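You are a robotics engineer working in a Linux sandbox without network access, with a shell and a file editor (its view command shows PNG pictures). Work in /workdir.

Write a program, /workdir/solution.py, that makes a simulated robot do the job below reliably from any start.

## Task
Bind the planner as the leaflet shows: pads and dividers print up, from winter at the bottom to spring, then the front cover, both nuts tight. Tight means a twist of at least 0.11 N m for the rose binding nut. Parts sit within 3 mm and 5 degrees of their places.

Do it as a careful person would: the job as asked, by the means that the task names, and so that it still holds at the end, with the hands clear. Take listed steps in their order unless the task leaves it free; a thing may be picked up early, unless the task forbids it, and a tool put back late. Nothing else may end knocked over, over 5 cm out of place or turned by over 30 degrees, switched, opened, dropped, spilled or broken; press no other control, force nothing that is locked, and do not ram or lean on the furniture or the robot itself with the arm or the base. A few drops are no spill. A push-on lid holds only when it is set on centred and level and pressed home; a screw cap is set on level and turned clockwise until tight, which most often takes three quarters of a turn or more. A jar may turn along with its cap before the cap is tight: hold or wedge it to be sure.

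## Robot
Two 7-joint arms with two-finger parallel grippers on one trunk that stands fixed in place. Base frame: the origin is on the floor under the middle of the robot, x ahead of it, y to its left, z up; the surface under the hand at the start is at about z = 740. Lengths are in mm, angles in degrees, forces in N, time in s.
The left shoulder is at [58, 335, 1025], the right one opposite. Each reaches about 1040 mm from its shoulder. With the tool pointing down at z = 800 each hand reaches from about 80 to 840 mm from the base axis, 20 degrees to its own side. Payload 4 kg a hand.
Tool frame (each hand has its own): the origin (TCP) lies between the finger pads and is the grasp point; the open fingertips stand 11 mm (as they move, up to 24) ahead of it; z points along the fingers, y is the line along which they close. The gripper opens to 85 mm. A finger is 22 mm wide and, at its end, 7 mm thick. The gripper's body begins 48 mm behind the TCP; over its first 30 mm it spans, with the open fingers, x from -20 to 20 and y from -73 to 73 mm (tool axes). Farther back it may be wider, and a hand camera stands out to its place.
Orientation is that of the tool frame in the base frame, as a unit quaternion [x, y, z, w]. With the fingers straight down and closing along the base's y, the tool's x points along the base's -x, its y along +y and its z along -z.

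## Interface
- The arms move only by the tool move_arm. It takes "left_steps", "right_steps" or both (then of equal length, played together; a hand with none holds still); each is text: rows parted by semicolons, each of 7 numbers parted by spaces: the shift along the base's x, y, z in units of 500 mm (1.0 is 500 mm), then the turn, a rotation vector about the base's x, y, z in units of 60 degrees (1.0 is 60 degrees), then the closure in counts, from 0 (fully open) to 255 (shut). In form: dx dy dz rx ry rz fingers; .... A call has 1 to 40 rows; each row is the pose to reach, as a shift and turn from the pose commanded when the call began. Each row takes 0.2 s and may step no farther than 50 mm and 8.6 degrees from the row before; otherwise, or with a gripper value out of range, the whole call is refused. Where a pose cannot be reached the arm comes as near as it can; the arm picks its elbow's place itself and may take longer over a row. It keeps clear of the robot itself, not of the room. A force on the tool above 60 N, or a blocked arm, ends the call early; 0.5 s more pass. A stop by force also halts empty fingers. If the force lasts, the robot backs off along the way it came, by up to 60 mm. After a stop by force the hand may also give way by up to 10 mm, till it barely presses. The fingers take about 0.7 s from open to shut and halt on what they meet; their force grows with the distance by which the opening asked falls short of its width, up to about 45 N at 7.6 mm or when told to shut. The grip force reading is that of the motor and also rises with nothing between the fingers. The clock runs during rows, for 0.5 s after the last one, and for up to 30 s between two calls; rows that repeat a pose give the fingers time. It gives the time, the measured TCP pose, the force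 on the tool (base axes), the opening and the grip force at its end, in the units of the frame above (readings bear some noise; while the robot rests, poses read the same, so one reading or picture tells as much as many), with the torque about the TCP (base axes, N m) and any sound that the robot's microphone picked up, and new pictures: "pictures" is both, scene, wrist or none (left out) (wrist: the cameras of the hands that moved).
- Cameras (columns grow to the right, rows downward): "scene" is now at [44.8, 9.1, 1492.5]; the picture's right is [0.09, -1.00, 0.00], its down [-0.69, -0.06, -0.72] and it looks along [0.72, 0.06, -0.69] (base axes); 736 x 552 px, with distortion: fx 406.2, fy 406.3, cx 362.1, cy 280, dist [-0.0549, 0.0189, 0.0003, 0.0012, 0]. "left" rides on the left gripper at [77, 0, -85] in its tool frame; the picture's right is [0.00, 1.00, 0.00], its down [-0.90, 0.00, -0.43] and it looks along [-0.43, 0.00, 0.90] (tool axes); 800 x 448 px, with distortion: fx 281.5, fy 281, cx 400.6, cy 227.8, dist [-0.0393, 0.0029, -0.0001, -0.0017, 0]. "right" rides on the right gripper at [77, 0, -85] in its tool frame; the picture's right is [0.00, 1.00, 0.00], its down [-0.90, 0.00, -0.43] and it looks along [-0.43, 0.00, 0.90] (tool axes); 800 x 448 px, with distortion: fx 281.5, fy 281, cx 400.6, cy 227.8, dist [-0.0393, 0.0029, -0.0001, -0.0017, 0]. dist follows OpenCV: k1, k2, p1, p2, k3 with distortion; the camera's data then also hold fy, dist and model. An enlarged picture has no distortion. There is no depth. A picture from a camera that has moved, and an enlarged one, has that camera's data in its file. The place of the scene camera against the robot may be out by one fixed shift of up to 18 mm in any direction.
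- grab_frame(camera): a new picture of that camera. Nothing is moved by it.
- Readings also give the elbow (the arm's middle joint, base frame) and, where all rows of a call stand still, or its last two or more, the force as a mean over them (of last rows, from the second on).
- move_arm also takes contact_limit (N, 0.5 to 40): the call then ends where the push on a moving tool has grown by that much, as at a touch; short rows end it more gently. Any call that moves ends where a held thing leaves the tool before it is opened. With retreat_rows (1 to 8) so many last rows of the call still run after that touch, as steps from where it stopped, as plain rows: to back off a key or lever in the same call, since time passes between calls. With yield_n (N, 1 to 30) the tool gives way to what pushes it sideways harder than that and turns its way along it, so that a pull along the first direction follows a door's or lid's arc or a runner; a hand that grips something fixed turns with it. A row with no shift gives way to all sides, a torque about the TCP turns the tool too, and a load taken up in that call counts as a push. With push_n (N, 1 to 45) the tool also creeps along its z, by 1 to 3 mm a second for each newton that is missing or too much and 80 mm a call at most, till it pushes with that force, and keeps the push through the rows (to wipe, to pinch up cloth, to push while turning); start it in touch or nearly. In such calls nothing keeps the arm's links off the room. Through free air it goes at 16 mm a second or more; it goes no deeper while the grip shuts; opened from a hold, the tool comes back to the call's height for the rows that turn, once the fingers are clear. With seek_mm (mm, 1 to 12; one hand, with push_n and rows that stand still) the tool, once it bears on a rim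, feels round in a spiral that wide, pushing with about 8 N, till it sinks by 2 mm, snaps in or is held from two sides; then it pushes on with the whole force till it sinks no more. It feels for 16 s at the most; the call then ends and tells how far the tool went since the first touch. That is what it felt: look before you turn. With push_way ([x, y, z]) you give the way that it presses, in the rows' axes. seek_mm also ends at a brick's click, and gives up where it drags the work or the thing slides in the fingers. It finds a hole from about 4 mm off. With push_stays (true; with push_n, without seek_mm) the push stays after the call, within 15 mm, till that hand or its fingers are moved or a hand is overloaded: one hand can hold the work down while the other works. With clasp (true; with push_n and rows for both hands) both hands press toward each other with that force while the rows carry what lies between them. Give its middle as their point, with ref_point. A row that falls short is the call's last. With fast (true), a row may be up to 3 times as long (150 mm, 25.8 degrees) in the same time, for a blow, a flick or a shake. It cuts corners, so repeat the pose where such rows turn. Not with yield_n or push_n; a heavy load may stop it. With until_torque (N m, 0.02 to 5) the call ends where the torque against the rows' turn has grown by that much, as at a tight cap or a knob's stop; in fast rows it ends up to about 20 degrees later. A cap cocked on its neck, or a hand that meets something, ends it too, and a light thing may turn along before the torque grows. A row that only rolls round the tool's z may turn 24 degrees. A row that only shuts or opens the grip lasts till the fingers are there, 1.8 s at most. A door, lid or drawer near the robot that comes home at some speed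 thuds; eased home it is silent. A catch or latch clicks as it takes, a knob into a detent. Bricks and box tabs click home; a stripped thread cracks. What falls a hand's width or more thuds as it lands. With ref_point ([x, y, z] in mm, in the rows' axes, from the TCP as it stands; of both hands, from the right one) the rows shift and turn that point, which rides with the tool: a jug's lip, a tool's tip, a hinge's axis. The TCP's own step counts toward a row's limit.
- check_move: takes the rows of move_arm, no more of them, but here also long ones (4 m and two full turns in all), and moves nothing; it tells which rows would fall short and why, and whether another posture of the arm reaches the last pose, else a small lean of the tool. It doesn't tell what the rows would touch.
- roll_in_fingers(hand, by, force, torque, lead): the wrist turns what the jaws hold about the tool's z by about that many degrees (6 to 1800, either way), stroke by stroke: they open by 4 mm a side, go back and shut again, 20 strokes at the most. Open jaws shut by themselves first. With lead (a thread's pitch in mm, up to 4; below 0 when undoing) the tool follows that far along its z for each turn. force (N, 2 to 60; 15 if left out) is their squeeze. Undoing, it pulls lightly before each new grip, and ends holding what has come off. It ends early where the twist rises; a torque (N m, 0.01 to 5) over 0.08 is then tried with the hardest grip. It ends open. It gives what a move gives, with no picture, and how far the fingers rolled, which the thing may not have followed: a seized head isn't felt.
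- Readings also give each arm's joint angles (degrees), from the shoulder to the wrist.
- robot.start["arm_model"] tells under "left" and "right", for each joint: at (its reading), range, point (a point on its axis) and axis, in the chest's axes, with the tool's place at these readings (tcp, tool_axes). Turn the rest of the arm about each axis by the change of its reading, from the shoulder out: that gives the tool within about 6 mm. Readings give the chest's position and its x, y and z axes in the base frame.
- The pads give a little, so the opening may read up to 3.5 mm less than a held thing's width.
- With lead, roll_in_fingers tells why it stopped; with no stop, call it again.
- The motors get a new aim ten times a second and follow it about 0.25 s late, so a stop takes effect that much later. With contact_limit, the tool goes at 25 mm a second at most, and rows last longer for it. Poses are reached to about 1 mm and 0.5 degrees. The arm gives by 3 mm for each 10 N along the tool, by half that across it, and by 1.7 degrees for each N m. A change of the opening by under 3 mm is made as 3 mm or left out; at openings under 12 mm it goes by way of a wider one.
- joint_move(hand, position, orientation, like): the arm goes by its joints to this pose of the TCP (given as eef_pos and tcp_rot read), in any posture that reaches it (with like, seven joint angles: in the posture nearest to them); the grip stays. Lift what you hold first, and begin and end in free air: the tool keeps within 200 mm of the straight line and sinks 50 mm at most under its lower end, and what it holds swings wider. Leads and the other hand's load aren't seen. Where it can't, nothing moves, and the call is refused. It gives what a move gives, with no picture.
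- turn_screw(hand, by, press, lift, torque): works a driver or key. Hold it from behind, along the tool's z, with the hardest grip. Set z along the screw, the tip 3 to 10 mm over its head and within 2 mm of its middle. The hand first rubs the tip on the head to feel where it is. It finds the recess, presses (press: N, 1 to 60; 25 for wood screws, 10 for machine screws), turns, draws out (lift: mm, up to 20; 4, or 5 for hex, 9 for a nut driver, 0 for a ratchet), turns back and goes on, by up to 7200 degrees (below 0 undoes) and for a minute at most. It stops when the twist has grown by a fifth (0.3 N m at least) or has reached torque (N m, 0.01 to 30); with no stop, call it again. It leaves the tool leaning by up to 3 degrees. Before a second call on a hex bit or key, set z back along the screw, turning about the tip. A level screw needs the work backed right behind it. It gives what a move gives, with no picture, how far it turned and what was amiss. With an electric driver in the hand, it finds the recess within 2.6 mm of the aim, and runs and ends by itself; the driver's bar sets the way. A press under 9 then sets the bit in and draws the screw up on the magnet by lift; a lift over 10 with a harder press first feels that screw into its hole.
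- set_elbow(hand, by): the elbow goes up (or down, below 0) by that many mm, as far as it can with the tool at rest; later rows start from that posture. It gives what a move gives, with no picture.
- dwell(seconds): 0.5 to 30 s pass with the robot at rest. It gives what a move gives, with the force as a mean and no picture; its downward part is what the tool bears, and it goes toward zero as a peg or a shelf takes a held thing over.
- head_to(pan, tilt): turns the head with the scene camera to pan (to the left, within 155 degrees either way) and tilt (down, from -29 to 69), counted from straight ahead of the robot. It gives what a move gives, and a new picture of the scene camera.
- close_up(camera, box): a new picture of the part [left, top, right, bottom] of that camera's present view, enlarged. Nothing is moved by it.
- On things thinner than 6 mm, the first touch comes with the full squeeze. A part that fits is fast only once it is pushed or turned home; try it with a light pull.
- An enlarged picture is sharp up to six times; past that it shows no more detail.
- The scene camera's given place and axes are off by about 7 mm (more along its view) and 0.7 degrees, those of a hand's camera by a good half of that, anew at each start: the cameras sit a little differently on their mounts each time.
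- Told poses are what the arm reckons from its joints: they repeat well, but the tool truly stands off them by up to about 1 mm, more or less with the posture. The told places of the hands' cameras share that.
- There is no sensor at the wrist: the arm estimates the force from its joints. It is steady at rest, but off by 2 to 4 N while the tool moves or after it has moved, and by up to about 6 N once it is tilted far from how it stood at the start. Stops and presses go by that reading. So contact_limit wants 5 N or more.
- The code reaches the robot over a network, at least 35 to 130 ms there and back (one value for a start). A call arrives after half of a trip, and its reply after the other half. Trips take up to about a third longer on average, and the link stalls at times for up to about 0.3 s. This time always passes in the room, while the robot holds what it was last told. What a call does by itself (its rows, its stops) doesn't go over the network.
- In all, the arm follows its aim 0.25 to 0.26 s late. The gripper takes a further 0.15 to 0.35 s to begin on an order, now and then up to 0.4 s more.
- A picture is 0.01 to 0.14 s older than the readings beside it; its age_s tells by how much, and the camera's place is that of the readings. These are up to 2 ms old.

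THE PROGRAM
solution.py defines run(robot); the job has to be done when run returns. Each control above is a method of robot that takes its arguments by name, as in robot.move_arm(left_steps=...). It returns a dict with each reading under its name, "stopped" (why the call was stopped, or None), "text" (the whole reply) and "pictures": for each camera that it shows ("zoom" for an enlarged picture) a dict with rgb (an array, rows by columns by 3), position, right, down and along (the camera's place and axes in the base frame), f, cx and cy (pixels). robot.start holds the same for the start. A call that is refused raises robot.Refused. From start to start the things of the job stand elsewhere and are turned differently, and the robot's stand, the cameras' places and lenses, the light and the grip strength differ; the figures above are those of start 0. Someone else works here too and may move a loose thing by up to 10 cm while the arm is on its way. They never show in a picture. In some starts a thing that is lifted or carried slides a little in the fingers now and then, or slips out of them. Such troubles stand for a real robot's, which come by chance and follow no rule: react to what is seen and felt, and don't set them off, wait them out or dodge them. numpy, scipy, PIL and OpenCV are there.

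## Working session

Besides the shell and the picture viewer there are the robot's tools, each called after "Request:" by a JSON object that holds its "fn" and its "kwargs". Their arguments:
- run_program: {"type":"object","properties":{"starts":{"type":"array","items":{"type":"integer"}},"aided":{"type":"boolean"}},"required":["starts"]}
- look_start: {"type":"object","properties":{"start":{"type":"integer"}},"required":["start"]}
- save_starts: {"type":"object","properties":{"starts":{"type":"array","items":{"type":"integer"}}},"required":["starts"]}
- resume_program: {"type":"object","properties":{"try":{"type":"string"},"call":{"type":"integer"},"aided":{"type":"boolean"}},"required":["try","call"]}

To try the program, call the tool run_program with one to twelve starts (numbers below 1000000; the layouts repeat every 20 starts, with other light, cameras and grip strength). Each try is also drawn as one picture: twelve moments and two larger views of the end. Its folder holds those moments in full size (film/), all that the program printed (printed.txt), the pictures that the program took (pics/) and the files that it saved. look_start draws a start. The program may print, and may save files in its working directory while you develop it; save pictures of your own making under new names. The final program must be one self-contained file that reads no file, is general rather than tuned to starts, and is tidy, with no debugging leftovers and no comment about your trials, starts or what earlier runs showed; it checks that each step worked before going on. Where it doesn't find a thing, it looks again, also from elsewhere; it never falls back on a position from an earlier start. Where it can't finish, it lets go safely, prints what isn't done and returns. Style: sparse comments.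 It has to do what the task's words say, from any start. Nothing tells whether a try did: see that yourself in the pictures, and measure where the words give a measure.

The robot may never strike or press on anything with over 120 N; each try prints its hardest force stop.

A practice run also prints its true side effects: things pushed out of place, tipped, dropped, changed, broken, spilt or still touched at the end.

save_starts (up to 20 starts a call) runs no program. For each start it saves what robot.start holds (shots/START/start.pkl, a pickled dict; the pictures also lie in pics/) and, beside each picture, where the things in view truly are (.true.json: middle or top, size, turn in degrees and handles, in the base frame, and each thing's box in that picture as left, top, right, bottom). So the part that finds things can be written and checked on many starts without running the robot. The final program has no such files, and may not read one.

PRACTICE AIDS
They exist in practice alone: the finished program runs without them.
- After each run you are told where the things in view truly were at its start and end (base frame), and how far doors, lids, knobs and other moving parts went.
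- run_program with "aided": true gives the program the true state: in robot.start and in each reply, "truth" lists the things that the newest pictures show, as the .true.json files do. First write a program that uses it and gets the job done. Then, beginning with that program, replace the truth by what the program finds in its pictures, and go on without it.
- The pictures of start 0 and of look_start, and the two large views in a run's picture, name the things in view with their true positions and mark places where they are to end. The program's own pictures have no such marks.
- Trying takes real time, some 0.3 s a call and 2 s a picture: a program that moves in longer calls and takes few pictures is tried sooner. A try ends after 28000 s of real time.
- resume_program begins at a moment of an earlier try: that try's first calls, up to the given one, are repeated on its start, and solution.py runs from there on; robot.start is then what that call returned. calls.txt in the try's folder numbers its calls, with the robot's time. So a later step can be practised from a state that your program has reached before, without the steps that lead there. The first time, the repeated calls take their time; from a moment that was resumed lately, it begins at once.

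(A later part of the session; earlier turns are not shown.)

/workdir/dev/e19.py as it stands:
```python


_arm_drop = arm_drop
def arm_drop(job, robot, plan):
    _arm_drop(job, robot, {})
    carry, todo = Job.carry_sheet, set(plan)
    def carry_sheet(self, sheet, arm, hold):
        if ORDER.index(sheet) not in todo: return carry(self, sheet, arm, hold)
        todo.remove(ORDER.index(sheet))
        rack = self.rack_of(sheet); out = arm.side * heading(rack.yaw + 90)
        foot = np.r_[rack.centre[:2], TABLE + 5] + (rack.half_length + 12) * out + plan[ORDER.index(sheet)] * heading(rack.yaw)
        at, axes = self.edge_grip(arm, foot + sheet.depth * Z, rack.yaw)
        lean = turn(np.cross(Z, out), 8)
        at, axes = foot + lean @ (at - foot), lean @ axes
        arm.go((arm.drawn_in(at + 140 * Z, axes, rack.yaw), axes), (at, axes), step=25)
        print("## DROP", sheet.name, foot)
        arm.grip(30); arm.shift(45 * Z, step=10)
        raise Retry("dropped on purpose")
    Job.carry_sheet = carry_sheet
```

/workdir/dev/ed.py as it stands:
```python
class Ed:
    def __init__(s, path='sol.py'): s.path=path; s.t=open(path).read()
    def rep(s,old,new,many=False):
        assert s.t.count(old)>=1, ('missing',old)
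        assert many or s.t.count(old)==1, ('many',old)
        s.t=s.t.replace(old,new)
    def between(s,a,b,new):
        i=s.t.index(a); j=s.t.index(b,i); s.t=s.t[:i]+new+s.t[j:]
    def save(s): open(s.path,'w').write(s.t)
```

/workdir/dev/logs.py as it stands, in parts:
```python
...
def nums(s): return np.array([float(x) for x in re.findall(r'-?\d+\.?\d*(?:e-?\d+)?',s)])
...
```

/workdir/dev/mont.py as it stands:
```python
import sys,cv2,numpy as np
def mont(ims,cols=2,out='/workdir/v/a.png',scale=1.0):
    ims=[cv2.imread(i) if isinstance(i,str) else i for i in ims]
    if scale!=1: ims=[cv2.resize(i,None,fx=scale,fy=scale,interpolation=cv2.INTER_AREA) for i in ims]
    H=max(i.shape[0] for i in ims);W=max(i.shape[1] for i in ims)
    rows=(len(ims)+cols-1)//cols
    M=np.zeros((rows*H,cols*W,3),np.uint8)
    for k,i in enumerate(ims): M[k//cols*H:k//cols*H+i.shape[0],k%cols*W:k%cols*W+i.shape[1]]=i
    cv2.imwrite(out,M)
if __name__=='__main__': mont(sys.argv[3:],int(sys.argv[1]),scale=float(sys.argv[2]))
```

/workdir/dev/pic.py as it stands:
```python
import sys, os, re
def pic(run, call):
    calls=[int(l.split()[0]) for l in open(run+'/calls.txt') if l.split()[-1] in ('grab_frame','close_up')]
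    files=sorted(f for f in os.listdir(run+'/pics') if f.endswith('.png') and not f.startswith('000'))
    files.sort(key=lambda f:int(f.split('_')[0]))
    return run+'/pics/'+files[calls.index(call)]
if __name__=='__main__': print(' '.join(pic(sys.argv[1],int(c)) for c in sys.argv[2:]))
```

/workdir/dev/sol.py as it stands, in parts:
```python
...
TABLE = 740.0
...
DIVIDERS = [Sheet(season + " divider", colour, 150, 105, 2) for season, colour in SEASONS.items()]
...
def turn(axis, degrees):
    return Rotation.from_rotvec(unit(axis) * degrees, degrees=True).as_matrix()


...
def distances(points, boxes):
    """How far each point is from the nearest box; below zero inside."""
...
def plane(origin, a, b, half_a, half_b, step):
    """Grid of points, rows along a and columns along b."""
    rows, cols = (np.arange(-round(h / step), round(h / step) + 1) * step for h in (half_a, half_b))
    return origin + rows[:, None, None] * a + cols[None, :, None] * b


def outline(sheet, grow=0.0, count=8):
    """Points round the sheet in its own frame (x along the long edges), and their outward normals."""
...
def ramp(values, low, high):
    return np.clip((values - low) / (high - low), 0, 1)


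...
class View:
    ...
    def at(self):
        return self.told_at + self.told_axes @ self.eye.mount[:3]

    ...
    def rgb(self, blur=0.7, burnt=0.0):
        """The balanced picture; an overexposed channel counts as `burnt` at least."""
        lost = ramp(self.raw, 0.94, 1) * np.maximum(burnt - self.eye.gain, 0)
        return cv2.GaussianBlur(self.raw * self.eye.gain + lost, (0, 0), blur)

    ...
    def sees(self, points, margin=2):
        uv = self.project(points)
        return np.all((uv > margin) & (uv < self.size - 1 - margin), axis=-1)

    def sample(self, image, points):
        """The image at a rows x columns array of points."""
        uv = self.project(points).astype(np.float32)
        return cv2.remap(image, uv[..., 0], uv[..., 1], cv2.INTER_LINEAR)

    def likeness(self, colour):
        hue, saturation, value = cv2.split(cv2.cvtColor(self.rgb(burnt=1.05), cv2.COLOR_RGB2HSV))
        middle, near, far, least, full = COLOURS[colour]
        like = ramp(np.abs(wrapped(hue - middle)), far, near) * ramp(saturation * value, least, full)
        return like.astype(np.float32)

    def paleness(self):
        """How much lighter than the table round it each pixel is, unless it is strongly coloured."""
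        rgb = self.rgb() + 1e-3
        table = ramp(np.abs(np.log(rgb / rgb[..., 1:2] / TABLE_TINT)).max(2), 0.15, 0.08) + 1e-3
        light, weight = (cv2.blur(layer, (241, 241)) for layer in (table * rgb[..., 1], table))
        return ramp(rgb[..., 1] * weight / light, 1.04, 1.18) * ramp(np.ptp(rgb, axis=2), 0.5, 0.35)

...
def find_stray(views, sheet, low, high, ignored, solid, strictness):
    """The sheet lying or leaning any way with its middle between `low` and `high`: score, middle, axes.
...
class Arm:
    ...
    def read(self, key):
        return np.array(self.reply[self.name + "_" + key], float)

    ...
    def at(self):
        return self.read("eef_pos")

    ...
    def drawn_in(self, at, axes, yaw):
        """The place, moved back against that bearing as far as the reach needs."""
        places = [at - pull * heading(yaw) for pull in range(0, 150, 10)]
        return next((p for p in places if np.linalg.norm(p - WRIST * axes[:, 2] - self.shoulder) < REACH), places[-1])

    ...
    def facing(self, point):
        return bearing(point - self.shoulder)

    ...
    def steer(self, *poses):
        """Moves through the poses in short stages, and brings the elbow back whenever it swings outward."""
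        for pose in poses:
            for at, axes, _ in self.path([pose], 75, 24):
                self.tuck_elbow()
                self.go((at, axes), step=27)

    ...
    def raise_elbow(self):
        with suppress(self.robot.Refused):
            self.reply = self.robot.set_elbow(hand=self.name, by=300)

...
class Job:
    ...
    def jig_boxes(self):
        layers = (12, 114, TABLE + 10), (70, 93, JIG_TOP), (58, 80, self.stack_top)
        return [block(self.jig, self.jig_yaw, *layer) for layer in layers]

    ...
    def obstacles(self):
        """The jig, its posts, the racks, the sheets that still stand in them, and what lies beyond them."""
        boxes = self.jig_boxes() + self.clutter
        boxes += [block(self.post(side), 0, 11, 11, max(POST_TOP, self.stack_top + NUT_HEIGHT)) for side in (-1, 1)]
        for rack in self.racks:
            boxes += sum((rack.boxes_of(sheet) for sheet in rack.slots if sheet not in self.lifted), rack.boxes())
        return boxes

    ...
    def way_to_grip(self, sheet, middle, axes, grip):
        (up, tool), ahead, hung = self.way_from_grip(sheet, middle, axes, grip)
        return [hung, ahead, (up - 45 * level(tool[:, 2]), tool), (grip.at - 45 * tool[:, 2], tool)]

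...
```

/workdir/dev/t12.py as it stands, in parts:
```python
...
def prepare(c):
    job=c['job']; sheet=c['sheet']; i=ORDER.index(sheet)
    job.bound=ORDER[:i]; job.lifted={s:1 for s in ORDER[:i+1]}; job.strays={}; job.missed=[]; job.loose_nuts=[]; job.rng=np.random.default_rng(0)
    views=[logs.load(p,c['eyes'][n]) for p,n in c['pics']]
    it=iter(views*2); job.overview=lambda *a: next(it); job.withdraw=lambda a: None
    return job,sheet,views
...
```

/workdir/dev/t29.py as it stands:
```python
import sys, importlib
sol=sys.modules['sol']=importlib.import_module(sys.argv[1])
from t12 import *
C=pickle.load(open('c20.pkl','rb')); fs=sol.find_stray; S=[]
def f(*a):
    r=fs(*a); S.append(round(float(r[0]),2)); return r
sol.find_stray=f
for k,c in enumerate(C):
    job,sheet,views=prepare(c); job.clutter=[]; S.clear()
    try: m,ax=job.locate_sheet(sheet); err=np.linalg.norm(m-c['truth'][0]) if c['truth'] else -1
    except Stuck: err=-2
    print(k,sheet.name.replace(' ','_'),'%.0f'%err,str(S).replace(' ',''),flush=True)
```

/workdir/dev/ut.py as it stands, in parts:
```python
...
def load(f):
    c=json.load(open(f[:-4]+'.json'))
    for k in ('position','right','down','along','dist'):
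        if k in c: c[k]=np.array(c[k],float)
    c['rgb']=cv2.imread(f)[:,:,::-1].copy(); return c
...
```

```bash
cd /workdir; grep -n "pic grab_frame left\|located" runs/039_start25/printed.txt | tail -24 | cut -c1-60 | tr '\n' ';'; echo; awk '/= plan_face_grip right at/{c++} c==1' runs/039_start29/printed.txt | grep -E "^ *[0-9]+ t=" | sed -E 's/ F\[.*w/ w/; s/  +/ /g' | grep " r p" | cut -c1-110 | awk 'NR%2==0' | head -40
```

```text
521:## located t=755 [542.05 -12.89 742.5 ] tilt 0 yaw 73 nu;628:452 pic grab_frame left;632:455 pic grab_frame left;654:469 pic grab_frame left;656:471 pic grab_frame left;658:473 pic grab_frame left;669:483 pic grab_frame left;671:485 pic grab_frame left;673:487 pic grab_frame left;685:## located t=964 [733.94 451.68 741.  ] tilt 0 yaw 179 n;702:505 pic grab_frame left;704:507 pic grab_frame left;706:509 pic grab_frame left;717:519 pic grab_frame left;719:521 pic grab_frame left;721:523 pic grab_frame left;733:## located t=1049 [574.56 451.81 811.5 ] tilt 49 yaw 99 ;750:541 pic grab_frame left;752:543 pic grab_frame left;754:545 pic grab_frame left;765:555 pic grab_frame left;767:557 pic grab_frame left;769:559 pic grab_frame left;781:## located t=1131 [580.12 489.32 741.  ] tilt 0 yaw 90 n;
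321 t=625.6 move r p[ 591.3 -163.8 1016. ] e-305 q[ 8 34 -20 67 13 77 16] w33.5 g0 
323 t=628.1 move r p[ 592.7 -47.6 1021.6] e-264 q[ 16 40 -28 58 20 79 44] w33.5 g0 
325 t=630.7 move r p[ 592.9 67.1 1027.1] e-202 q[ 25 48 -35 43 28 84 78] w33.5 g0 
327 t=635.0 move r p[581.9 59.7 988.2] e-291 q[ 12 31 -35 106 106 17 -8] w33.5 g0 
329 t=637.8 move r p[573.3 52.2 959.7] e-333 q[ 1 62 -53 127 175 76 -44] w33.5 g0 
331 t=639.7 set_ r p[573.9 52.5 959. ] e-357 q[ -3 68 -61 127 175 77 -35] w33.5 g0 
333 t=642.5 move r p[538.2 175.2 930.3] e-196 q[ 22 65 -42 116 175 80 -52] w33.5 g0 
335 t=645.8 move r p[502.6 297.6 899.7] e-97 q[ 37 71 -36 100 176 76 -56] w33.5 g0 
337 t=648.2 move r p[467.4 420.9 872.3] e-17 q[ 50 78 -31 78 176 67 -58] w33.5 g0 
339 t=651.4 move r p[466.6 421. 739.9] e29 q[ 59 91 -15 65 173 68 -72] w33.5 g0 
341 t=656.0 move r p[496. 456.1 741.4] e55 q[ 67 93 4 53 162 57 -83] w12.7 g0 
343 t=658.6 move r p[494.5 455.9 806.1] e54 q[ 67 84 3 62 162 56 -84] w2.1 g18 
345 t=661.4 move r p[508.1 389.1 885.3] e26 q[ 64 71 3 82 165 63 -86] w2.1 g17 
347 t=663.8 move r p[533.5 253.5 910. ] e-11 q[ 59 63 5 104 168 77 -92] w2.1 g17 
349 t=666.3 move r p[559. 119.1 936.3] e-54 q[ 52 58 10 121 172 88 -98] w2.1 g18 
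351 t=668.4 set_ r p[571. 51. 949.8] e-41 q[ 55 58 24 129 176 92 -110] w2.1 g17 
353 t=670.5 move r p[571.7 51.8 952.5] e40 q[ 74 67 52 130 175 85 -136] w2.1 g17 
355 t=672.8 move r p[571.2 51.4 966.8] e79 q[ 82 79 70 130 175 83 -158] w2.1 g18 
357 t=675.8 move r p[578.2 -60. 981.3] e-105 q[ 75 33 44 129 156 33 -129] w2.1 g17 
359 t=678.3 move r p[ 583.4 -170.3 994.8] e-77 q[ 79 37 80 106 139 -37 -132] w2.1 g17 
361 t=680.7 move r p[ 590.2 -280.3 1010.1] e-150 q[ 38 45 72 70 138 -91 -155] w2.1 g18 
363 t=683.7 set_ r p[ 589.9 -279.5 1010.1] e-246 q[ 22 34 31 70 163 -81 -173] w2.1 g17 
365 t=685.7 move r p[ 593.8 -210.4 994.7] e-153 q[ 41 41 60 73 141 -84 -175] w2.1 g18 
367 t=688.1 move r p[ 596.5 -137.6 994.8] e-32 q[ 50 72 116 73 93 -118 -175] w2.1 g18 
369 t=690.2 move r p[ 593.3 -208.7 1002.7] e-65 q[ 46 64 106 72 107 -111 -159] w2.1 g17 
371 t=692.3 move r p[ 589.7 -279.9 1009.6] e-107 q[ 41 57 94 71 121 -104 -145] w2.1 g17 
373 t=694.0 move r p[ 590.6 -280.2 1009.9] e-108 q[ 41 57 94 70 121 -104 -145] w2.1 g17 
```

```bash
cd /workdir/dev; cat > t30.py <<'EOF'
import glob,re,logs,sys,numpy as np
for f in sorted(sum((glob.glob('../runs/%s*/printed.txt'%p) for p in sys.argv[1:]),[])):
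    L=open(f).read().splitlines()
    for i,l in enumerate(L):
        m=re.match(r'\s*= plan_face_grip (left|right) at (\[.*?\]) z (\[.*?\]) y (\[.*?\])',l)
        if not m: continue
        h=m.group(1)[0]; Q=[]; bad=''
        for k in L[i+1:]:
            if k.startswith('## bind') or '## plan_face' in k or '= find_holes' in k and Q and len(Q)>25: break
            if k.startswith('Trying'): bad=k[14:70]; break
            r=re.match(r'\s*\d+ t=\S+ \w+ %s p.*q(\[.*?\])'%h,k)
            if r: Q.append(logs.nums(r.group(1)))
        Q=np.array(Q); at,z,y=(logs.nums(m.group(j)) for j in (2,3,4))
        print(f[8:-12].replace('start',''),h,'y%.0f z%.0f zz%.1f yz%.0f'%(at[1],at[2],z[2],y[2]),'J5 %.0f J7 %.0f'%(abs(Q[:,4]).max(),abs(Q[:,6]).max()),bad)
EOF
python3 t30.py 020 021 022 023 031 037 038 039
```

```text
020_10 l y74 z742 zz0.0 yz1 J5 56 J7 103 
020_10 r y78 z814 zz-0.3 yz-1 J5 47 J7 109 
020_10 l y58 z741 zz0.0 yz1 J5 68 J7 100 
020_14 l y74 z808 zz-0.2 yz1 J5 55 J7 90 
020_15 l y27 z811 zz-0.2 yz1 J5 44 J7 98 the left hand did not arrive (stopped in row 7 (left han
020_15 r y16 z764 zz-0.0 yz-1 J5 47 J7 163 
020_15 l y19 z819 zz-0.3 yz1 J5 56 J7 90 
020_15 r y19 z824 zz-0.2 yz-1 J5 49 J7 88 
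020_15 r y-134 z851 zz-1.0 yz-0 J5 53 J7 89 
020_15 r y163 z815 zz-0.2 yz-1 J5 39 J7 86 
020_17 l y-125 z779 zz-0.1 yz-1 J5 97 J7 93 
020_17 r y30 z741 zz0.0 yz-1 J5 72 J7 131 
020_17 l y61 z742 zz0.0 yz1 J5 67 J7 131 
020_17 l y-40 z829 zz-0.2 yz1 J5 52 J7 119 
020_4 r y12 z747 zz0.1 yz-1 J5 69 J7 163 
020_4 r y-19 z741 zz0.0 yz-1 J5 64 J7 128 
020_4 r y-48 z741 zz0.0 yz-1 J5 70 J7 104 
020_4 l y30 z828 zz-0.3 yz1 J5 44 J7 88 
020_8 r y23 z809 zz-0.2 yz-1 J5 45 J7 106 
020_8 r y-29 z810 zz-0.2 yz-1 J5 53 J7 88 
020_8 r y-33 z825 zz-0.2 yz-1 J5 49 J7 93 
020_8 r y-92 z742 zz0.0 yz-1 J5 63 J7 99 
020_8 r y73 z742 zz0.0 yz-1 J5 61 J7 129 
021_14 l y278 z875 zz-1.0 yz-0 J5 17 J7 29 the fingers did not close on the winter divider
021_14 l y279 z876 zz-1.0 yz-0 J5 17 J7 28 the fingers did not close on the winter divider
021_14 l y279 z876 zz-1.0 yz-0 J5 16 J7 28 the fingers did not close on the winter divider
021_14 l y324 z868 zz-0.9 yz0 J5 24 J7 47 the fingers did not close on the winter divider
021_14 l y323 z870 zz-1.0 yz0 J5 24 J7 48 the fingers did not close on the winter divider
022_14 l y340 z881 zz-0.9 yz0 J5 43 J7 117 
023_24 l y-104 z832 zz-0.5 yz1 J5 28 J7 91 
031_32 r y-35 z741 zz0.0 yz1 J5 175 J7 76 the right hand did not arrive (out of reach)
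031_32 r y-17 z741 zz0.0 yz-1 J5 62 J7 103 
031_51 r y-83 z742 zz0.0 yz-1 J5 59 J7 100 
037_53 l y461 z826 zz0.2 yz0 J5 77 J7 77 the fingers did not close on the summer divider
037_53 r y445 z837 zz-0.2 yz0 J5 93 J7 66 the fingers did not close on the summer divider
037_53 l y456 z796 zz0.2 yz0 J5 79 J7 81 the fingers did not close on the summer divider
037_53 l y461 z822 zz0.2 yz0 J5 76 J7 77 the fingers did not close on the summer divider
037_53 r y464 z859 zz-0.2 yz0 J5 61 J7 28 the right hand did not arrive (stopped in row 2 (right h
037_71 r y-84 z741 zz0.0 yz-1 J5 56 J7 92 
038_53 r y430 z741 zz0.0 yz-1 J5 64 J7 106 
039_22 r y-468 z857 zz0.1 yz-1 J5 62 J7 92 the fingers did not close on the winter pad
039_22 r y-495 z862 zz0.0 yz-1 J5 21 J7 91 the fingers met something beside the winter pad
039_22 r y-457 z874 zz0.0 yz-1 J5 62 J7 85 the fingers did not close on the winter pad
039_22 l y-340 z742 zz0.0 yz1 J5 64 J7 104 
039_22 r y445 z741 zz0.0 yz1 J5 175 J7 113 
039_25 l y-366 z742 zz0.0 yz-1 J5 59 J7 106 the left hand did not arrive (out of reach)
039_25 r y-73 z742 zz0.0 yz-1 J5 69 J7 119 
039_29 l y-291 z742 zz0.0 yz-1 J5 73 J7 135 
039_29 r y456 z741 zz0.0 yz1 J5 176 J7 136 the right hand did not arrive (out of reach)
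039_36 l y-359 z742 zz0.0 yz1 J5 58 J7 108 
039_36 r y346 z739 zz0.0 yz1 J5 67 J7 132 
```

```bash
cd /workdir; python3 dev/mont.py 2 0.9 $(python3 dev/pic.py runs/039_start25 509 523 473 487)
```

```text
(no output)
```

View /workdir/v/a.png

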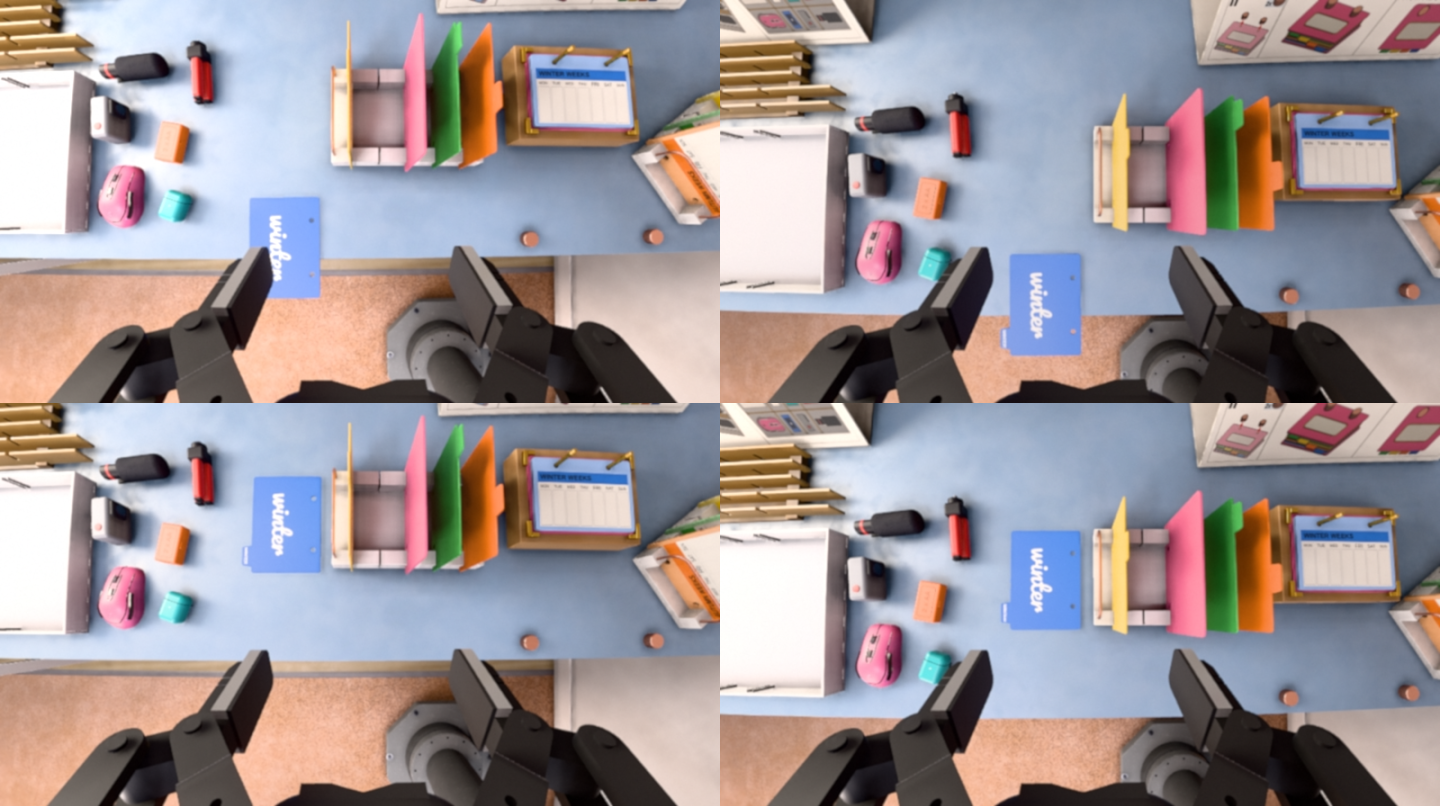

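```bash
cd /workdir/dev; python3 t11.py c39.pkl ../runs/039_start22 ../runs/039_start25 ../runs/039_start29 ../runs/039_start36 ../runs/019_start* ../runs/021_start14 | grep winter | cut -c1-90 | awk '{printf "%s %s %s %s %s%s%s %s | ", $1,$2,$4,$5,$6,$7,$8,$10}' | sed 's/\.0//g; s/_start/_/g'; cat > t31.py <<'EOF'
from t12 import *
C=pickle.load(open('c39.pkl','rb'))+pickle.load(open('c20.pkl','rb'))
for k,c in enumerate(C):
    if c['sheet']!=DIVIDERS[0] or not c['truth'] or c['truth'][2] not in (0,180) or c['truth'][0][2]>743: continue
    job,sheet,views=prepare(c); m=np.array(c['truth'][0]); R=turn(Z,c['truth'][1]); out=[]
    for v in views[:6]:
        if not v.sees(m,30): continue
        i,o=(np.median(v.sample(v.rgb(),(m+outline(sheet,g)[0]@R.T)[None])[0],0) for g in (-10,25))
        out.append('%s/%s'%((i*100).round().astype(int),(o*100).round().astype(int)))
    print(k,c['run'][-11:],m[:2],*out[:4])
EOF
echo; python3 t31.py
```

```text
Traceback (most recent call last):
  File "/workdir/dev/t11.py", line 30, in <module>
    for run in sys.argv[2:]: allc+=cases(run)
                                   ~~~~~^^^^^
  File "/workdir/dev/t11.py", line 5, in cases
    eyes=logs.eyes(run); ev=logs.events(run); text=open(run+'/printed.txt').read()
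                            ~~~~~~~~~~~^^^^^
  File "/workdir/dev/logs.py", line 22, in events
    out.append([files[k],m.group(2),[],sec]); k+=1
                ~~~~~^^^
IndexError: list index out of range
Traceback (most recent call last):
  File "/workdir/dev/t31.py", line 2, in <module>
    C=pickle.load(open('c39.pkl','rb'))+pickle.load(open('c20.pkl','rb'))
                  ~~~~^^^^^^^^^^^^^^^^
FileNotFoundError: [Errno 2] No such file or directory: 'c39.pkl'
```

```bash
cd /workdir/dev; for r in ../runs/039_start* ../runs/019_start* ../runs/021_start14; do echo $r $(ls $r/pics/*.png 2>/dev/null | wc -l) $(grep -c " pic " $r/printed.txt); done; df -h /workdir | tail -1
```

```text
../runs/039_start22 128 125
../runs/039_start25 147 144
../runs/039_start29 92 89
../runs/039_start36 97 94
../runs/019_start0 0 92
../runs/019_start13 0 198
../runs/019_start19 0 177
../runs/019_start2 0 141
../runs/019_start6 0 195
../runs/019_start7 0 23
../runs/021_start14 130 127
/dev/vda        252G  5.9G   76G   8% /
```

```bash
cd /workdir/dev; python3 t11.py c39.pkl ../runs/039_start* ../runs/021_start14 | grep -E "start22|divider" | awk '{printf "%s %s %s %s %s%s%s %s | ", $1,$2,$4,$5,$6,$7,$8,$10}' | sed 's/\.0//g; s/_start/_/g'; echo; python3 t31.py
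```

```text
0 039_22 pad 6 ([696,-397,742], 0) | 1 039_22 pad 6 ([696,-397,742], 0) | 2 039_22 pad 6 ([696,-397,742], 0) | 3 039_22 pad 6 ([696,-397,742], 0) | 4 039_22 pad 6 ([540,-397,742], 0) | 5 039_22 divider 12 ([789,494,741], 0) | 6 039_22 divider 12 ([695,495,741], 0) | 7 039_22 divider 12 ([543,495,741], 0) | 21 039_25 divider 12 ([733,458,741], 0) | 22 039_25 divider 12 ([542,459,741], 0) | 23 039_25 divider 12 ([558,473,741], 0) | 26 039_29 divider 12 ([785,536,741], 0) | 27 039_29 divider 12 ([695,559,741], 0) | 28 039_29 divider 12 ([633,568,741], 0) | 29 039_29 divider 12 ([545,519,741], 0) | 32 039_36 divider 12 ([801,379,741], 0) | 33 039_36 divider 12 ([713,402,741], 0) | 34 039_36 divider 12 ([692,403,741], 0) | 35 039_36 divider 12 ([548,403,741], 0) | 36 021_14 divider 12 ([655,284,827], 97) | 37 021_14 divider 12 ([655,284,827], 96) | 38 021_14 divider 12 ([655,283,827], 94) | 39 021_14 divider 12 ([660,307,824], 69) | 40 021_14 divider 12 ([661,309,825], 73) | 
5 039_start22 [789. 494.] [55 41 22]/[47 31 17] [56 61 77]/[68 75 83] [32 50 84]/[54 56 67] [61 40 30]/[54 35 17]
6 039_start22 [695. 495.] [72 79 94]/[77 84 92] [56 66 89]/[65 74 86] [40 59 94]/[57 64 75] [77 83 97]/[80 87 95]
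7 039_start22 [543. 495.] [70 78 96]/[72 80 90] [48 61 88]/[52 51 54] [37 54 87]/[56 62 65] [71 80 97]/[75 83 92]
21 039_start25 [733. 458.] [ 71  83 104]/[ 84  94 103] [ 69  77 104]/[ 80  93 105] [ 46  66 102]/[71 80 94] [ 75  86 101]/[ 87  96 101]
22 039_start25 [542. 459.] [ 57  71 100]/[82 86 97] [45 58 83]/[37 37 38] [ 51  70 105]/[76 84 98] [ 66  80 101]/[ 93  95 101]
23 039_start25 [558. 473.] [58 71 98]/[79 85 96] [50 67 99]/[67 50 32] [ 51  68 103]/[75 82 96] [ 66  79 102]/[ 90  95 101]
26 039_start29 [785. 536.] [69 52  8]/[69 57 41] [56 64 95]/[65 72 84] [38 57 93]/[60 70 82] [68 51  7]/[68 56 38]
27 039_start29 [695. 559.] [71 60 34]/[74 57 35] [ 59  71 103]/[69 76 88] [ 52  72 104]/[73 82 98] [63 51 28]/[51 43 23]
28 039_start29 [633. 568.] [ 63  73 103]/[77 70 71] [ 53  69 104]/[ 74  87 101] [ 50  69 104]/[ 73  85 101] [59 53 55]/[70 52 31]
29 039_start29 [545. 519.] [ 57  73 104]/[80 71 64] [ 51  69 104]/[60 52 49] [ 47  65 103]/[70 73 79] [55 67 97]/[69 63 59]
32 039_start36 [801. 379.] [52 41  3]/[46 42 27] [33 46 78]/[52 50 58] [22 44 79]/[50 53 63] [64 52  4]/[49 52 41]
33 039_start36 [713. 402.] [48 48 27]/[57 48 37] [31 47 78]/[50 54 61] [28 49 84]/[51 56 67] [67 58 43]/[67 62 56]
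34 039_start36 [692. 403.] [39 44 46]/[52 50 44] [33 50 82]/[53 55 65] [30 51 86]/[52 58 69] [51 59 64]/[73 68 62]
35 039_start36 [548. 403.] [34 50 81]/[57 57 66] [31 48 79]/[47 51 60] [35 53 85]/[54 61 68] [ 47  68 102]/[73 77 87]
```

```bash
cd /workdir/dev; grep "find_stray" ../runs/039_start22/printed.txt | head -4 | cut -c1-130; sed -i "s/open('c20.pkl'/open(sys.argv[2]/; s/for k,c in enumerate(C):/for k,c in enumerate(C):\n    if len(sys.argv)>3 and str(k) not in sys.argv[3:]: continue/" t29.py; export OMP_NUM_THREADS=1; python3 t29.py sol_v9 c39.pkl 0 1 2 3 4; python3 - <<'EOF'
from t12 import *
C=pickle.load(open('c39.pkl','rb')); job,sheet,views=prepare(C[0])
ims=[]
for view in (views[3],views[5]):
    colour, rgb, pale = view.likeness(sheet.colour), view.rgb(), view.paleness()
    colour = np.maximum(ramp(colour, 0.6, 1), pale * ramp(rgb[..., 2] - rgb[..., :2].max(2), -0.1, 0))
    ims.append(np.hstack([view.raw,np.dstack([colour]*3)]))
    print([np.median(view.sample(rgb,plane(np.array(p,float),X,Z,20,0,2))[0],0) for p in ((700,-530,850),(600,-530,790),(800,-530,900),(696,-397,745),(696,-352,745),(696,-446,745))])
Image.fromarray((np.vstack(ims)*255).astype(np.uint8)).resize((1200,672)).save('../v/a.png')
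EOF
```

```text
   = find_stray (0.49, [ 743.59 -518.13  865.7 ], [[-1.   -0.01 -0.01] [ 0.   -0.99  0.12] [-0.01  0.12  0.99]])
   = find_stray (0.50, [ 744.97 -518.58  864.54], [[-1.   -0.03  0.03] [ 0.03 -0.99  0.12] [ 0.03  0.12  0.99]])
   = find_stray (0.50, [ 734.59 -508.05  877.82], [[-1.   -0.02  0.02] [ 0.02 -1.    0.06] [ 0.02  0.06  1.  ]])
   = find_stray (0.49, [ 696.7  -393.33  741.27], [[-0.99 -0.11  0.02] [ 0.11 -0.99  0.12] [ 0.01  0.12  0.99]])
0 winter_pad 4 [0.48]
1 winter_pad 5 [0.49]
2 winter_pad 4 [0.47]
3 winter_pad 3 [0.49]
4 winter_pad 1 [0.52]
[array([0., 0., 0.], dtype=float32), array([0., 0., 0.], dtype=float32), array([0., 0., 0.], dtype=float32), array([0.93, 0.95, 0.95], dtype=float32), array([0.69, 0.71, 0.7 ], dtype=float32), array([0.39, 0.48, 0.6 ], dtype=float32)]
[array([0.9 , 0.89, 0.92], dtype=float32), array([0.93, 0.93, 0.95], dtype=float32), array([0.82, 0.81, 0.83], dtype=float32), array([0.74, 0.74, 0.72], dtype=float32), array([0.38, 0.48, 0.62], dtype=float32), array([0.41, 0.5 , 0.64], dtype=float32)]
```

View /workdir/v/a.png

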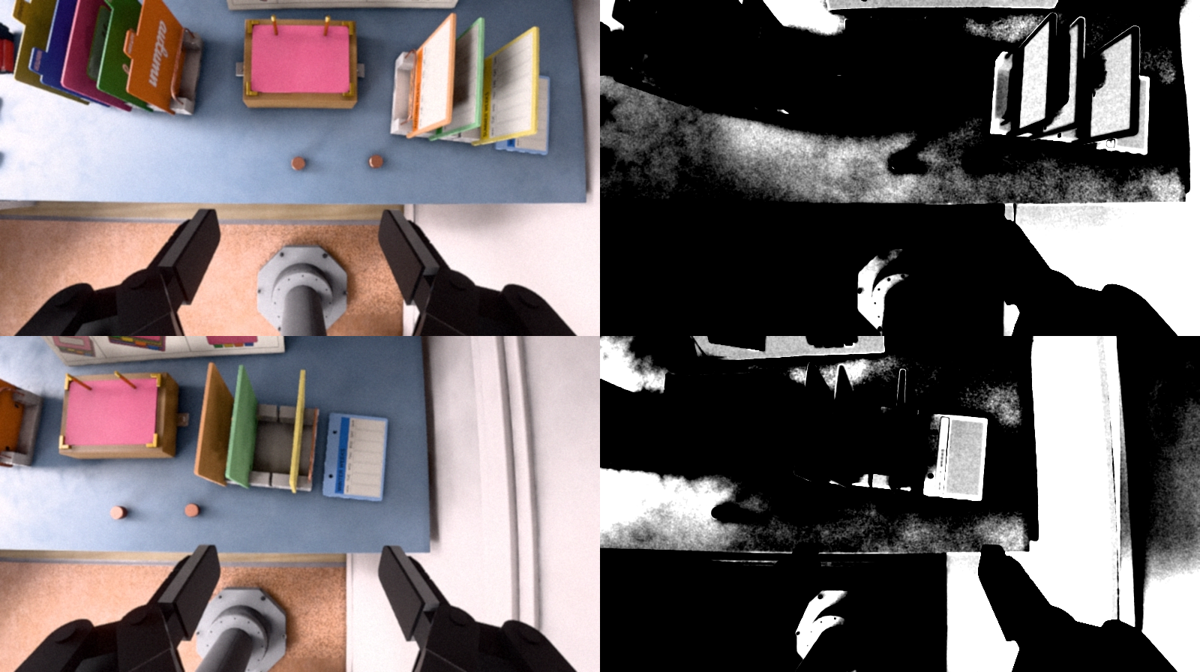

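```bash
cd /workdir/dev; cat > p10.py <<'EOF'
from ed import Ed
e=Ed()
e.rep('''def find_stray(views, sheet, low, high, ignored, solid, strictness):''','''def find_stray(views, sheet, low, high, ignored, solid, props, strictness):''')
e.rep('''    Colour on the `ignored` boxes does not count, and the sheet cannot lie inside the `solid` ones.
''','''    Colour on the `ignored` boxes does not count. The sheet cannot lie inside the `solid` ones, and it stands
    clear of the table only beside one of the `props`.
''')
e.rep('''            colour = ramp(rgb[..., 2] / (rgb.min(2) + 0.03), 1.6, 2.1) * (rgb[..., 2] > 1.1 * rgb[..., :2].max(2))
''','''            colour = np.maximum(ramp(rgb[..., 2] / (rgb.min(2) + 0.03), 1.6, 2.1), ramp(np.ptp(rgb, axis=2), 0.34, 0.48))
            colour *= rgb[..., 2] > 1.1 * rgb[..., :2].max(2)
''')
e.rep('''        outside = np.any((middles < low) | (middles > high), 1)
        return np.sum(np.multiply(marks, weights), 0) / (np.sum(weights, 0) + 0.4) - sunk / 50 - outside
''','''        afloat = np.maximum(np.minimum(points[..., 2].max(1) - TABLE - 45, distances(middles, props) - 80), 0)
        outside = np.any((middles < low) | (middles > high), 1)
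        return np.sum(np.multiply(marks, weights), 0) / (np.sum(weights, 0) + 0.4) - (sunk + afloat) / 50 - outside
''')
e.rep('''        views = []
        for spots in''','''        views, around = [], (self.jig_boxes(), self.obstacles() + twins)
        for spots in''')
e.rep('''twins, self.jig_boxes(), 2)''','''twins, *around, 2)''')
e.rep('''twins + self.jig_boxes(), self.jig_boxes(), 0.5)''','''twins + self.jig_boxes(), *around, 0.5)''')
e.save()
EOF
python3 p10.py; awk 'length>120 {print FNR": "length}' sol.py; export OMP_NUM_THREADS=1; (python3 t29.py sol c39.pkl > /tmp/r39.txt 2>&1 &) ; timeout 570 python3 t29.py sol c20.pkl > /tmp/r20.txt 2>&1; paste /tmp/r9.txt <(cut -d' ' -f3- /tmp/r20.txt) | awk '$3>9||$5>9||$3<0||$5<0||length($4)>7||length($6)>7||/winter/'; echo; cat /tmp/r39.txt | tr '\n' ';' | sed 's/winter_//g'
```

```text
453: 121
0 winter_pad 1 [0.95]	1 [0.95]
1 winter_pad 1 [0.78]	1 [0.78]
2 winter_pad 2 [0.82]	2 [0.82]
3 winter_pad 1 [0.66]	2 [0.66]
10 autumn_pad 172 [0.72]	172 [0.72]
19 winter_pad 3 [0.96]	2 [0.96]
20 winter_divider -1 [0.22,0.17,0.29]	-1 [0.22,0.16,0.29]
21 winter_divider 5 [0.81]	5 [0.84]
22 winter_divider 7 [0.6]	7 [0.7]
29 winter_pad 1 [1.0]	1 [0.99]
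33 autumn_pad 167 [0.85]	167 [0.85]
35 autumn_divider 11 [0.69]	11 [0.72]
42 winter_divider 9 [0.76]	9 [0.78]
46 autumn_pad 171 [0.72]	171 [0.72]
49 summer_divider 10 [0.8]	10 [0.81]
51 summer_pad 152 [0.92]	152 [0.92]
58 winter_divider 6 [0.78]	6 [0.8]
63 spring_pad 260 [0.89]	259 [0.88]

0 pad 4 [0.47];1 pad 4 [0.48];2 pad 4 [0.46];3 pad 3 [0.48];4 pad 1 [0.5];5 divider 7 [0.27,0.32,0.51];6 divider 7 [0.21,0.28,0.46];7 divider 6 [0.07,0.22,0.11];8 pad 3 [0.43];9 pad 1 [0.69];10 pad 2 [0.46];11 pad 2 [0.71];12 pad 1 [0.69];13 pad 1 [0.76];14 pad 1 [0.69];15 pad 1 [0.8];16 pad 1 [0.73];17 pad 1 [0.66];18 pad 1 [0.74];19 pad 2 [0.81];20 pad 1 [0.73];21 divider 6 [0.24,0.35,0.53];22 divider 6 [0.18,0.26,0.16];23 divider 6 [0.17,0.27,0.23];24 pad 1 [0.62];25 pad 1 [0.56];26 divider 5 [0.18,0.31,0.55];27 divider 7 [0.2,0.31,0.54];28 divider 6 [0.32,0.38];29 divider 6 [0.29,0.41];30 pad 1 [0.67];31 pad 2 [0.62];32 divider 7 [0.25,0.35];33 divider 6 [0.31,0.45];34 divider 6 [0.34,0.47];35 divider 5 [0.34,0.35];
```

```bash
cd /workdir; grep -B4 -A2 "STOP stopped in row 13" runs/039_start36/printed.txt | sed -E 's/  +/ /g' | cut -c1-330; echo; awk '/## hand_over/{c++} c==1' runs/039_start25/printed.txt | sed -E 's/ F\[.*w/ w/; s/  +/ /g' | cut -c1-110 | head -22; python3 dev/mont.py 2 0.9 $(python3 dev/pic.py runs/039_start36 251 265)
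```

```text
## drag_spot (winter divider, [713.12 396.81 741. ], [[-0.99 -0.11 0. ] [ 0.11 -0.99 0. ] [ 0. 0. 1. ]], [-172.47 0. 0. ], 0)
 = drag_spot [725.12 396.81 741. ]
241 t=453.3 move l p[724.8 396.9 790.2] e390 q[-8 64 -7 47 6 69 -2] F[ 0.3 -0.3 -0.2] T[0.04 0.14 0.1 ] w25.5 g0 
242 t=455.5 move l p[726.2 396.6 765.8] e389 q[-8 65 -6 49 7 66 -3] F[-0.4 0.6 1.4] T[-0.17 0.12 0.06] w25.5 g0 STOP stopped in row 7 (left hand): the force on the tool changed by as much as was asked; the commanded pose now lies on the row's line, as far along as the tool got
243 t=458.5 move l p[699.9 397.1 766. ] e391 q[-9 61 -6 58 6 61 -4] F[ 1. 0. -0.4] T[-0.03 0.28 0.17] w25.5 g0 STOP stopped in row 13 (left hand): the force on the tool passed its limit at 60 N (the readings are from after the stop); the commanded pose is now the measured one
244 t=459.8 move l p[699.2 396.9 805.9] e390 q[-9 58 -6 57 6 65 -4] F[ 0.2 0.6 -1.3] T[-0.1 0.05 0.02] w25.5 g0 
245 t=461.4 move l p[649.6 392.9 959.8] e382 q[-9 43 -7 59 5 78 -3] F[ 1.5 -1.4 -0.9] T[0.09 0.24 0.12] w25.5 g0 

## hand_over (winter pad, left, ([-59.95 0.1 13.35], [[-1. 0.01 0. ] [-0. 0.01 -1. ] [-0.01 -1. -0.01]]))
146 t=271.9 move l p[ 589. -20.7 1015.2] e145 q[ 43 41 19 54 -12 78 71] w4.8 g30 
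147 t=273.1 move l p[ 607.6 -14.6 1025. ] e135 q[ 41 45 23 44 -14 86 52] w4.8 g31 
148 t=274.4 move l p[ 626.3 -8.2 1036.3] e132 q[ 39 50 26 32 -18 94 32] w4.8 g31 
149 t=275.9 move l p[ 646.1 -0.8 1045.5] e143 q[ 32 60 26 7 -23 110 8] w4.8 g31 
150 t=276.8 move l p[ 648.4 0.6 1046.9] e147 q[ 30 62 26 2 -25 113 5] w4.8 g31 
151 t=277.7 move l p[ 648.1 0.7 1047.2] e147 q[ 30 62 27 2 -25 113 3] w4.8 g30 
Trying again: the left hand did not arrive (out of reach)
## clear_hands ()
152 t=279.0 move l p[647.6 0.3 996.6] e131 q[ 36 55 27 29 -21 95 9] w4.8 g31 
153 t=280.2 move l p[638. 5.9 994.3] e135 q[ 39 48 25 45 -16 82 31] w4.8 g30 
154 t=281.4 move l p[628.1 10. 996. ] e148 q[ 41 42 22 58 -12 71 52] w4.8 g31 
155 t=282.6 move l p[618.2 16.3 994.8] e175 q[39 36 16 68 -8 61 73] w4.8 g31 
156 t=283.9 move l p[607.9 19.4 995.8] e208 q[34 32 8 75 -7 53 95] w4.8 g30 
157 t=290.1 move l p[607.9 19. 868.3] e185 q[34 40 7 87 -8 33 97] w's line, as far along as the tool got
158 t=291.3 move l p[607.9 19.8 869.5] e186 q[33 40 6 86 -8 34 97] w14.0 g0 
159 t=292.8 move l p[594.9 27.3 911.4] e201 q[33 35 7 87 -7 39 96] w14.0 g0 
160 t=293.8 move l p[595. 27.7 960.9] e212 q[33 32 7 82 -6 46 95] w14.0 g0 
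161 t=299.9 join l p[ 590.4 279.9 1010. ] e339 q[ -1 33 -11 69 6 79 -10] w14.0 g0 
## bind (winter pad)
## in_slot (-, winter pad)
162 t=302.1 move r p[ 626.5 -268.1 989.3] e-408 q[-22 27 -29 93 -4 39 37] w84.8 g0 Traceback (most recent call last):
  File "/workdir/dev/pic.py", line 7, in <module>
    if __name__=='__main__': print(' '.join(pic(sys.argv[1],int(c)) for c in sys.argv[2:]))
                                   ~~~~~~~~^^^^^^^^^^^^^^^^^^^^^^^^^^^^^^^^^^^^^^^^^^^^^^^
  File "/workdir/dev/pic.py", line 7, in <genexpr>
    if __name__=='__main__': print(' '.join(pic(sys.argv[1],int(c)) for c in sys.argv[2:]))
                                            ~~~^^^^^^^^^^^^^^^^^^^^
  File "/workdir/dev/pic.py", line 6, in pic
    return run+'/pics/'+files[calls.index(call)]
                              ~~~~~~~~~~~^^^^^^
ValueError: 251 is not in list
Traceback (most recent call last):
  File "/workdir/dev/mont.py", line 10, in <module>
    if __name__=='__main__': mont(sys.argv[3:],int(sys.argv[1]),scale=float(sys.argv[2]))
                             ~~~~^^^^^^^^^^^^^^^^^^^^^^^^^^^^^^^^^^^^^^^^^^^^^^^^^^^^^^^^
  File "/workdir/dev/mont.py", line 5, in mont
    H=max(i.shape[0] for i in ims);W=max(i.shape[1] for i in ims)
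ValueError: max() iterable argument is empty
```

View /workdir/v/a.png

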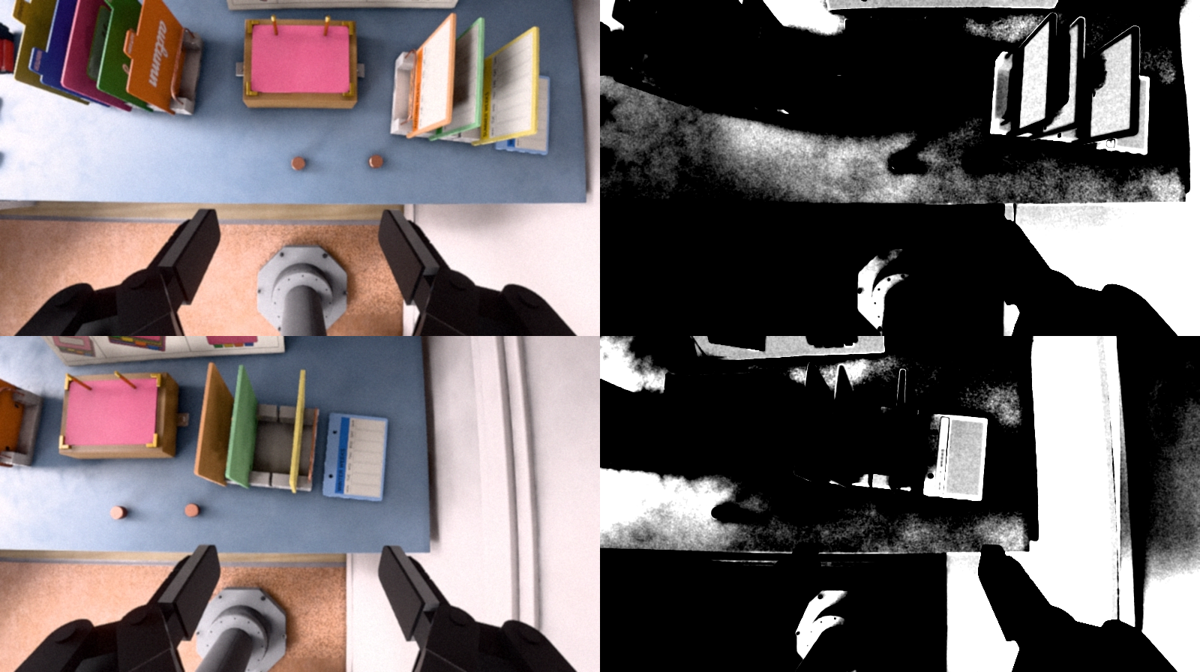

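```bash
cd /workdir/dev; grep -l "passed its limit" ../runs/0[23]*/printed.txt | tr '\n' ' '; echo; grep -c "= drag_spot" ../runs/0[23]*/printed.txt | awk -F: '{s+=$2} END {print s" drags"}'; cat > p11.py <<'EOF'
from ed import Ed
e=Ed()
e.rep('''            colour = np.maximum(ramp(rgb[..., 2] / (rgb.min(2) + 0.03), 1.6, 2.1), ramp(np.ptp(rgb, axis=2), 0.34, 0.48))
            colour *= rgb[..., 2] > 1.1 * rgb[..., :2].max(2)
''','''            deep = np.maximum(ramp(rgb[..., 2] / (rgb.min(2) + 0.03), 1.6, 2.1), ramp(np.ptp(rgb, axis=2), 0.34, 0.48))
            colour = deep * (rgb[..., 2] > 1.1 * rgb[..., :2].max(2))
''')
e.rep('''        arm.steer(*self.way_to_grip(sheet, middle, axes, grip))
''','''        hung, *approach = self.way_to_grip(sheet, middle, axes, grip)
        arm.steer(hung)
        arm.raise_elbow()
        arm.steer(*approach)
''')
e.rep('''        giver.steer((middle + 20 * Z + between @ given[1].T @ given[0], between), (at, tool))
''','''        above = giver.drawn_in(middle + 20 * Z + between @ given[1].T @ given[0], between, giver.facing(middle))
        giver.steer((above, between), (at, tool))
''')
e.rep('''dip / 10 + (side != arm.side)''','''dip / 10 + 3 * (side != arm.side)''')
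e.save()
EOF
python3 p11.py; awk 'length>120 {print FNR": "length}' sol.py; (cat sol.py dbg.py e10.py e19.py; echo 'SEED, COUNT, PLAN, LIMIT = 2, 2, {0: 0, 1: 0}, 1100') > ../solution.py
```

```text
../runs/039_start36/printed.txt 
78 drags
```

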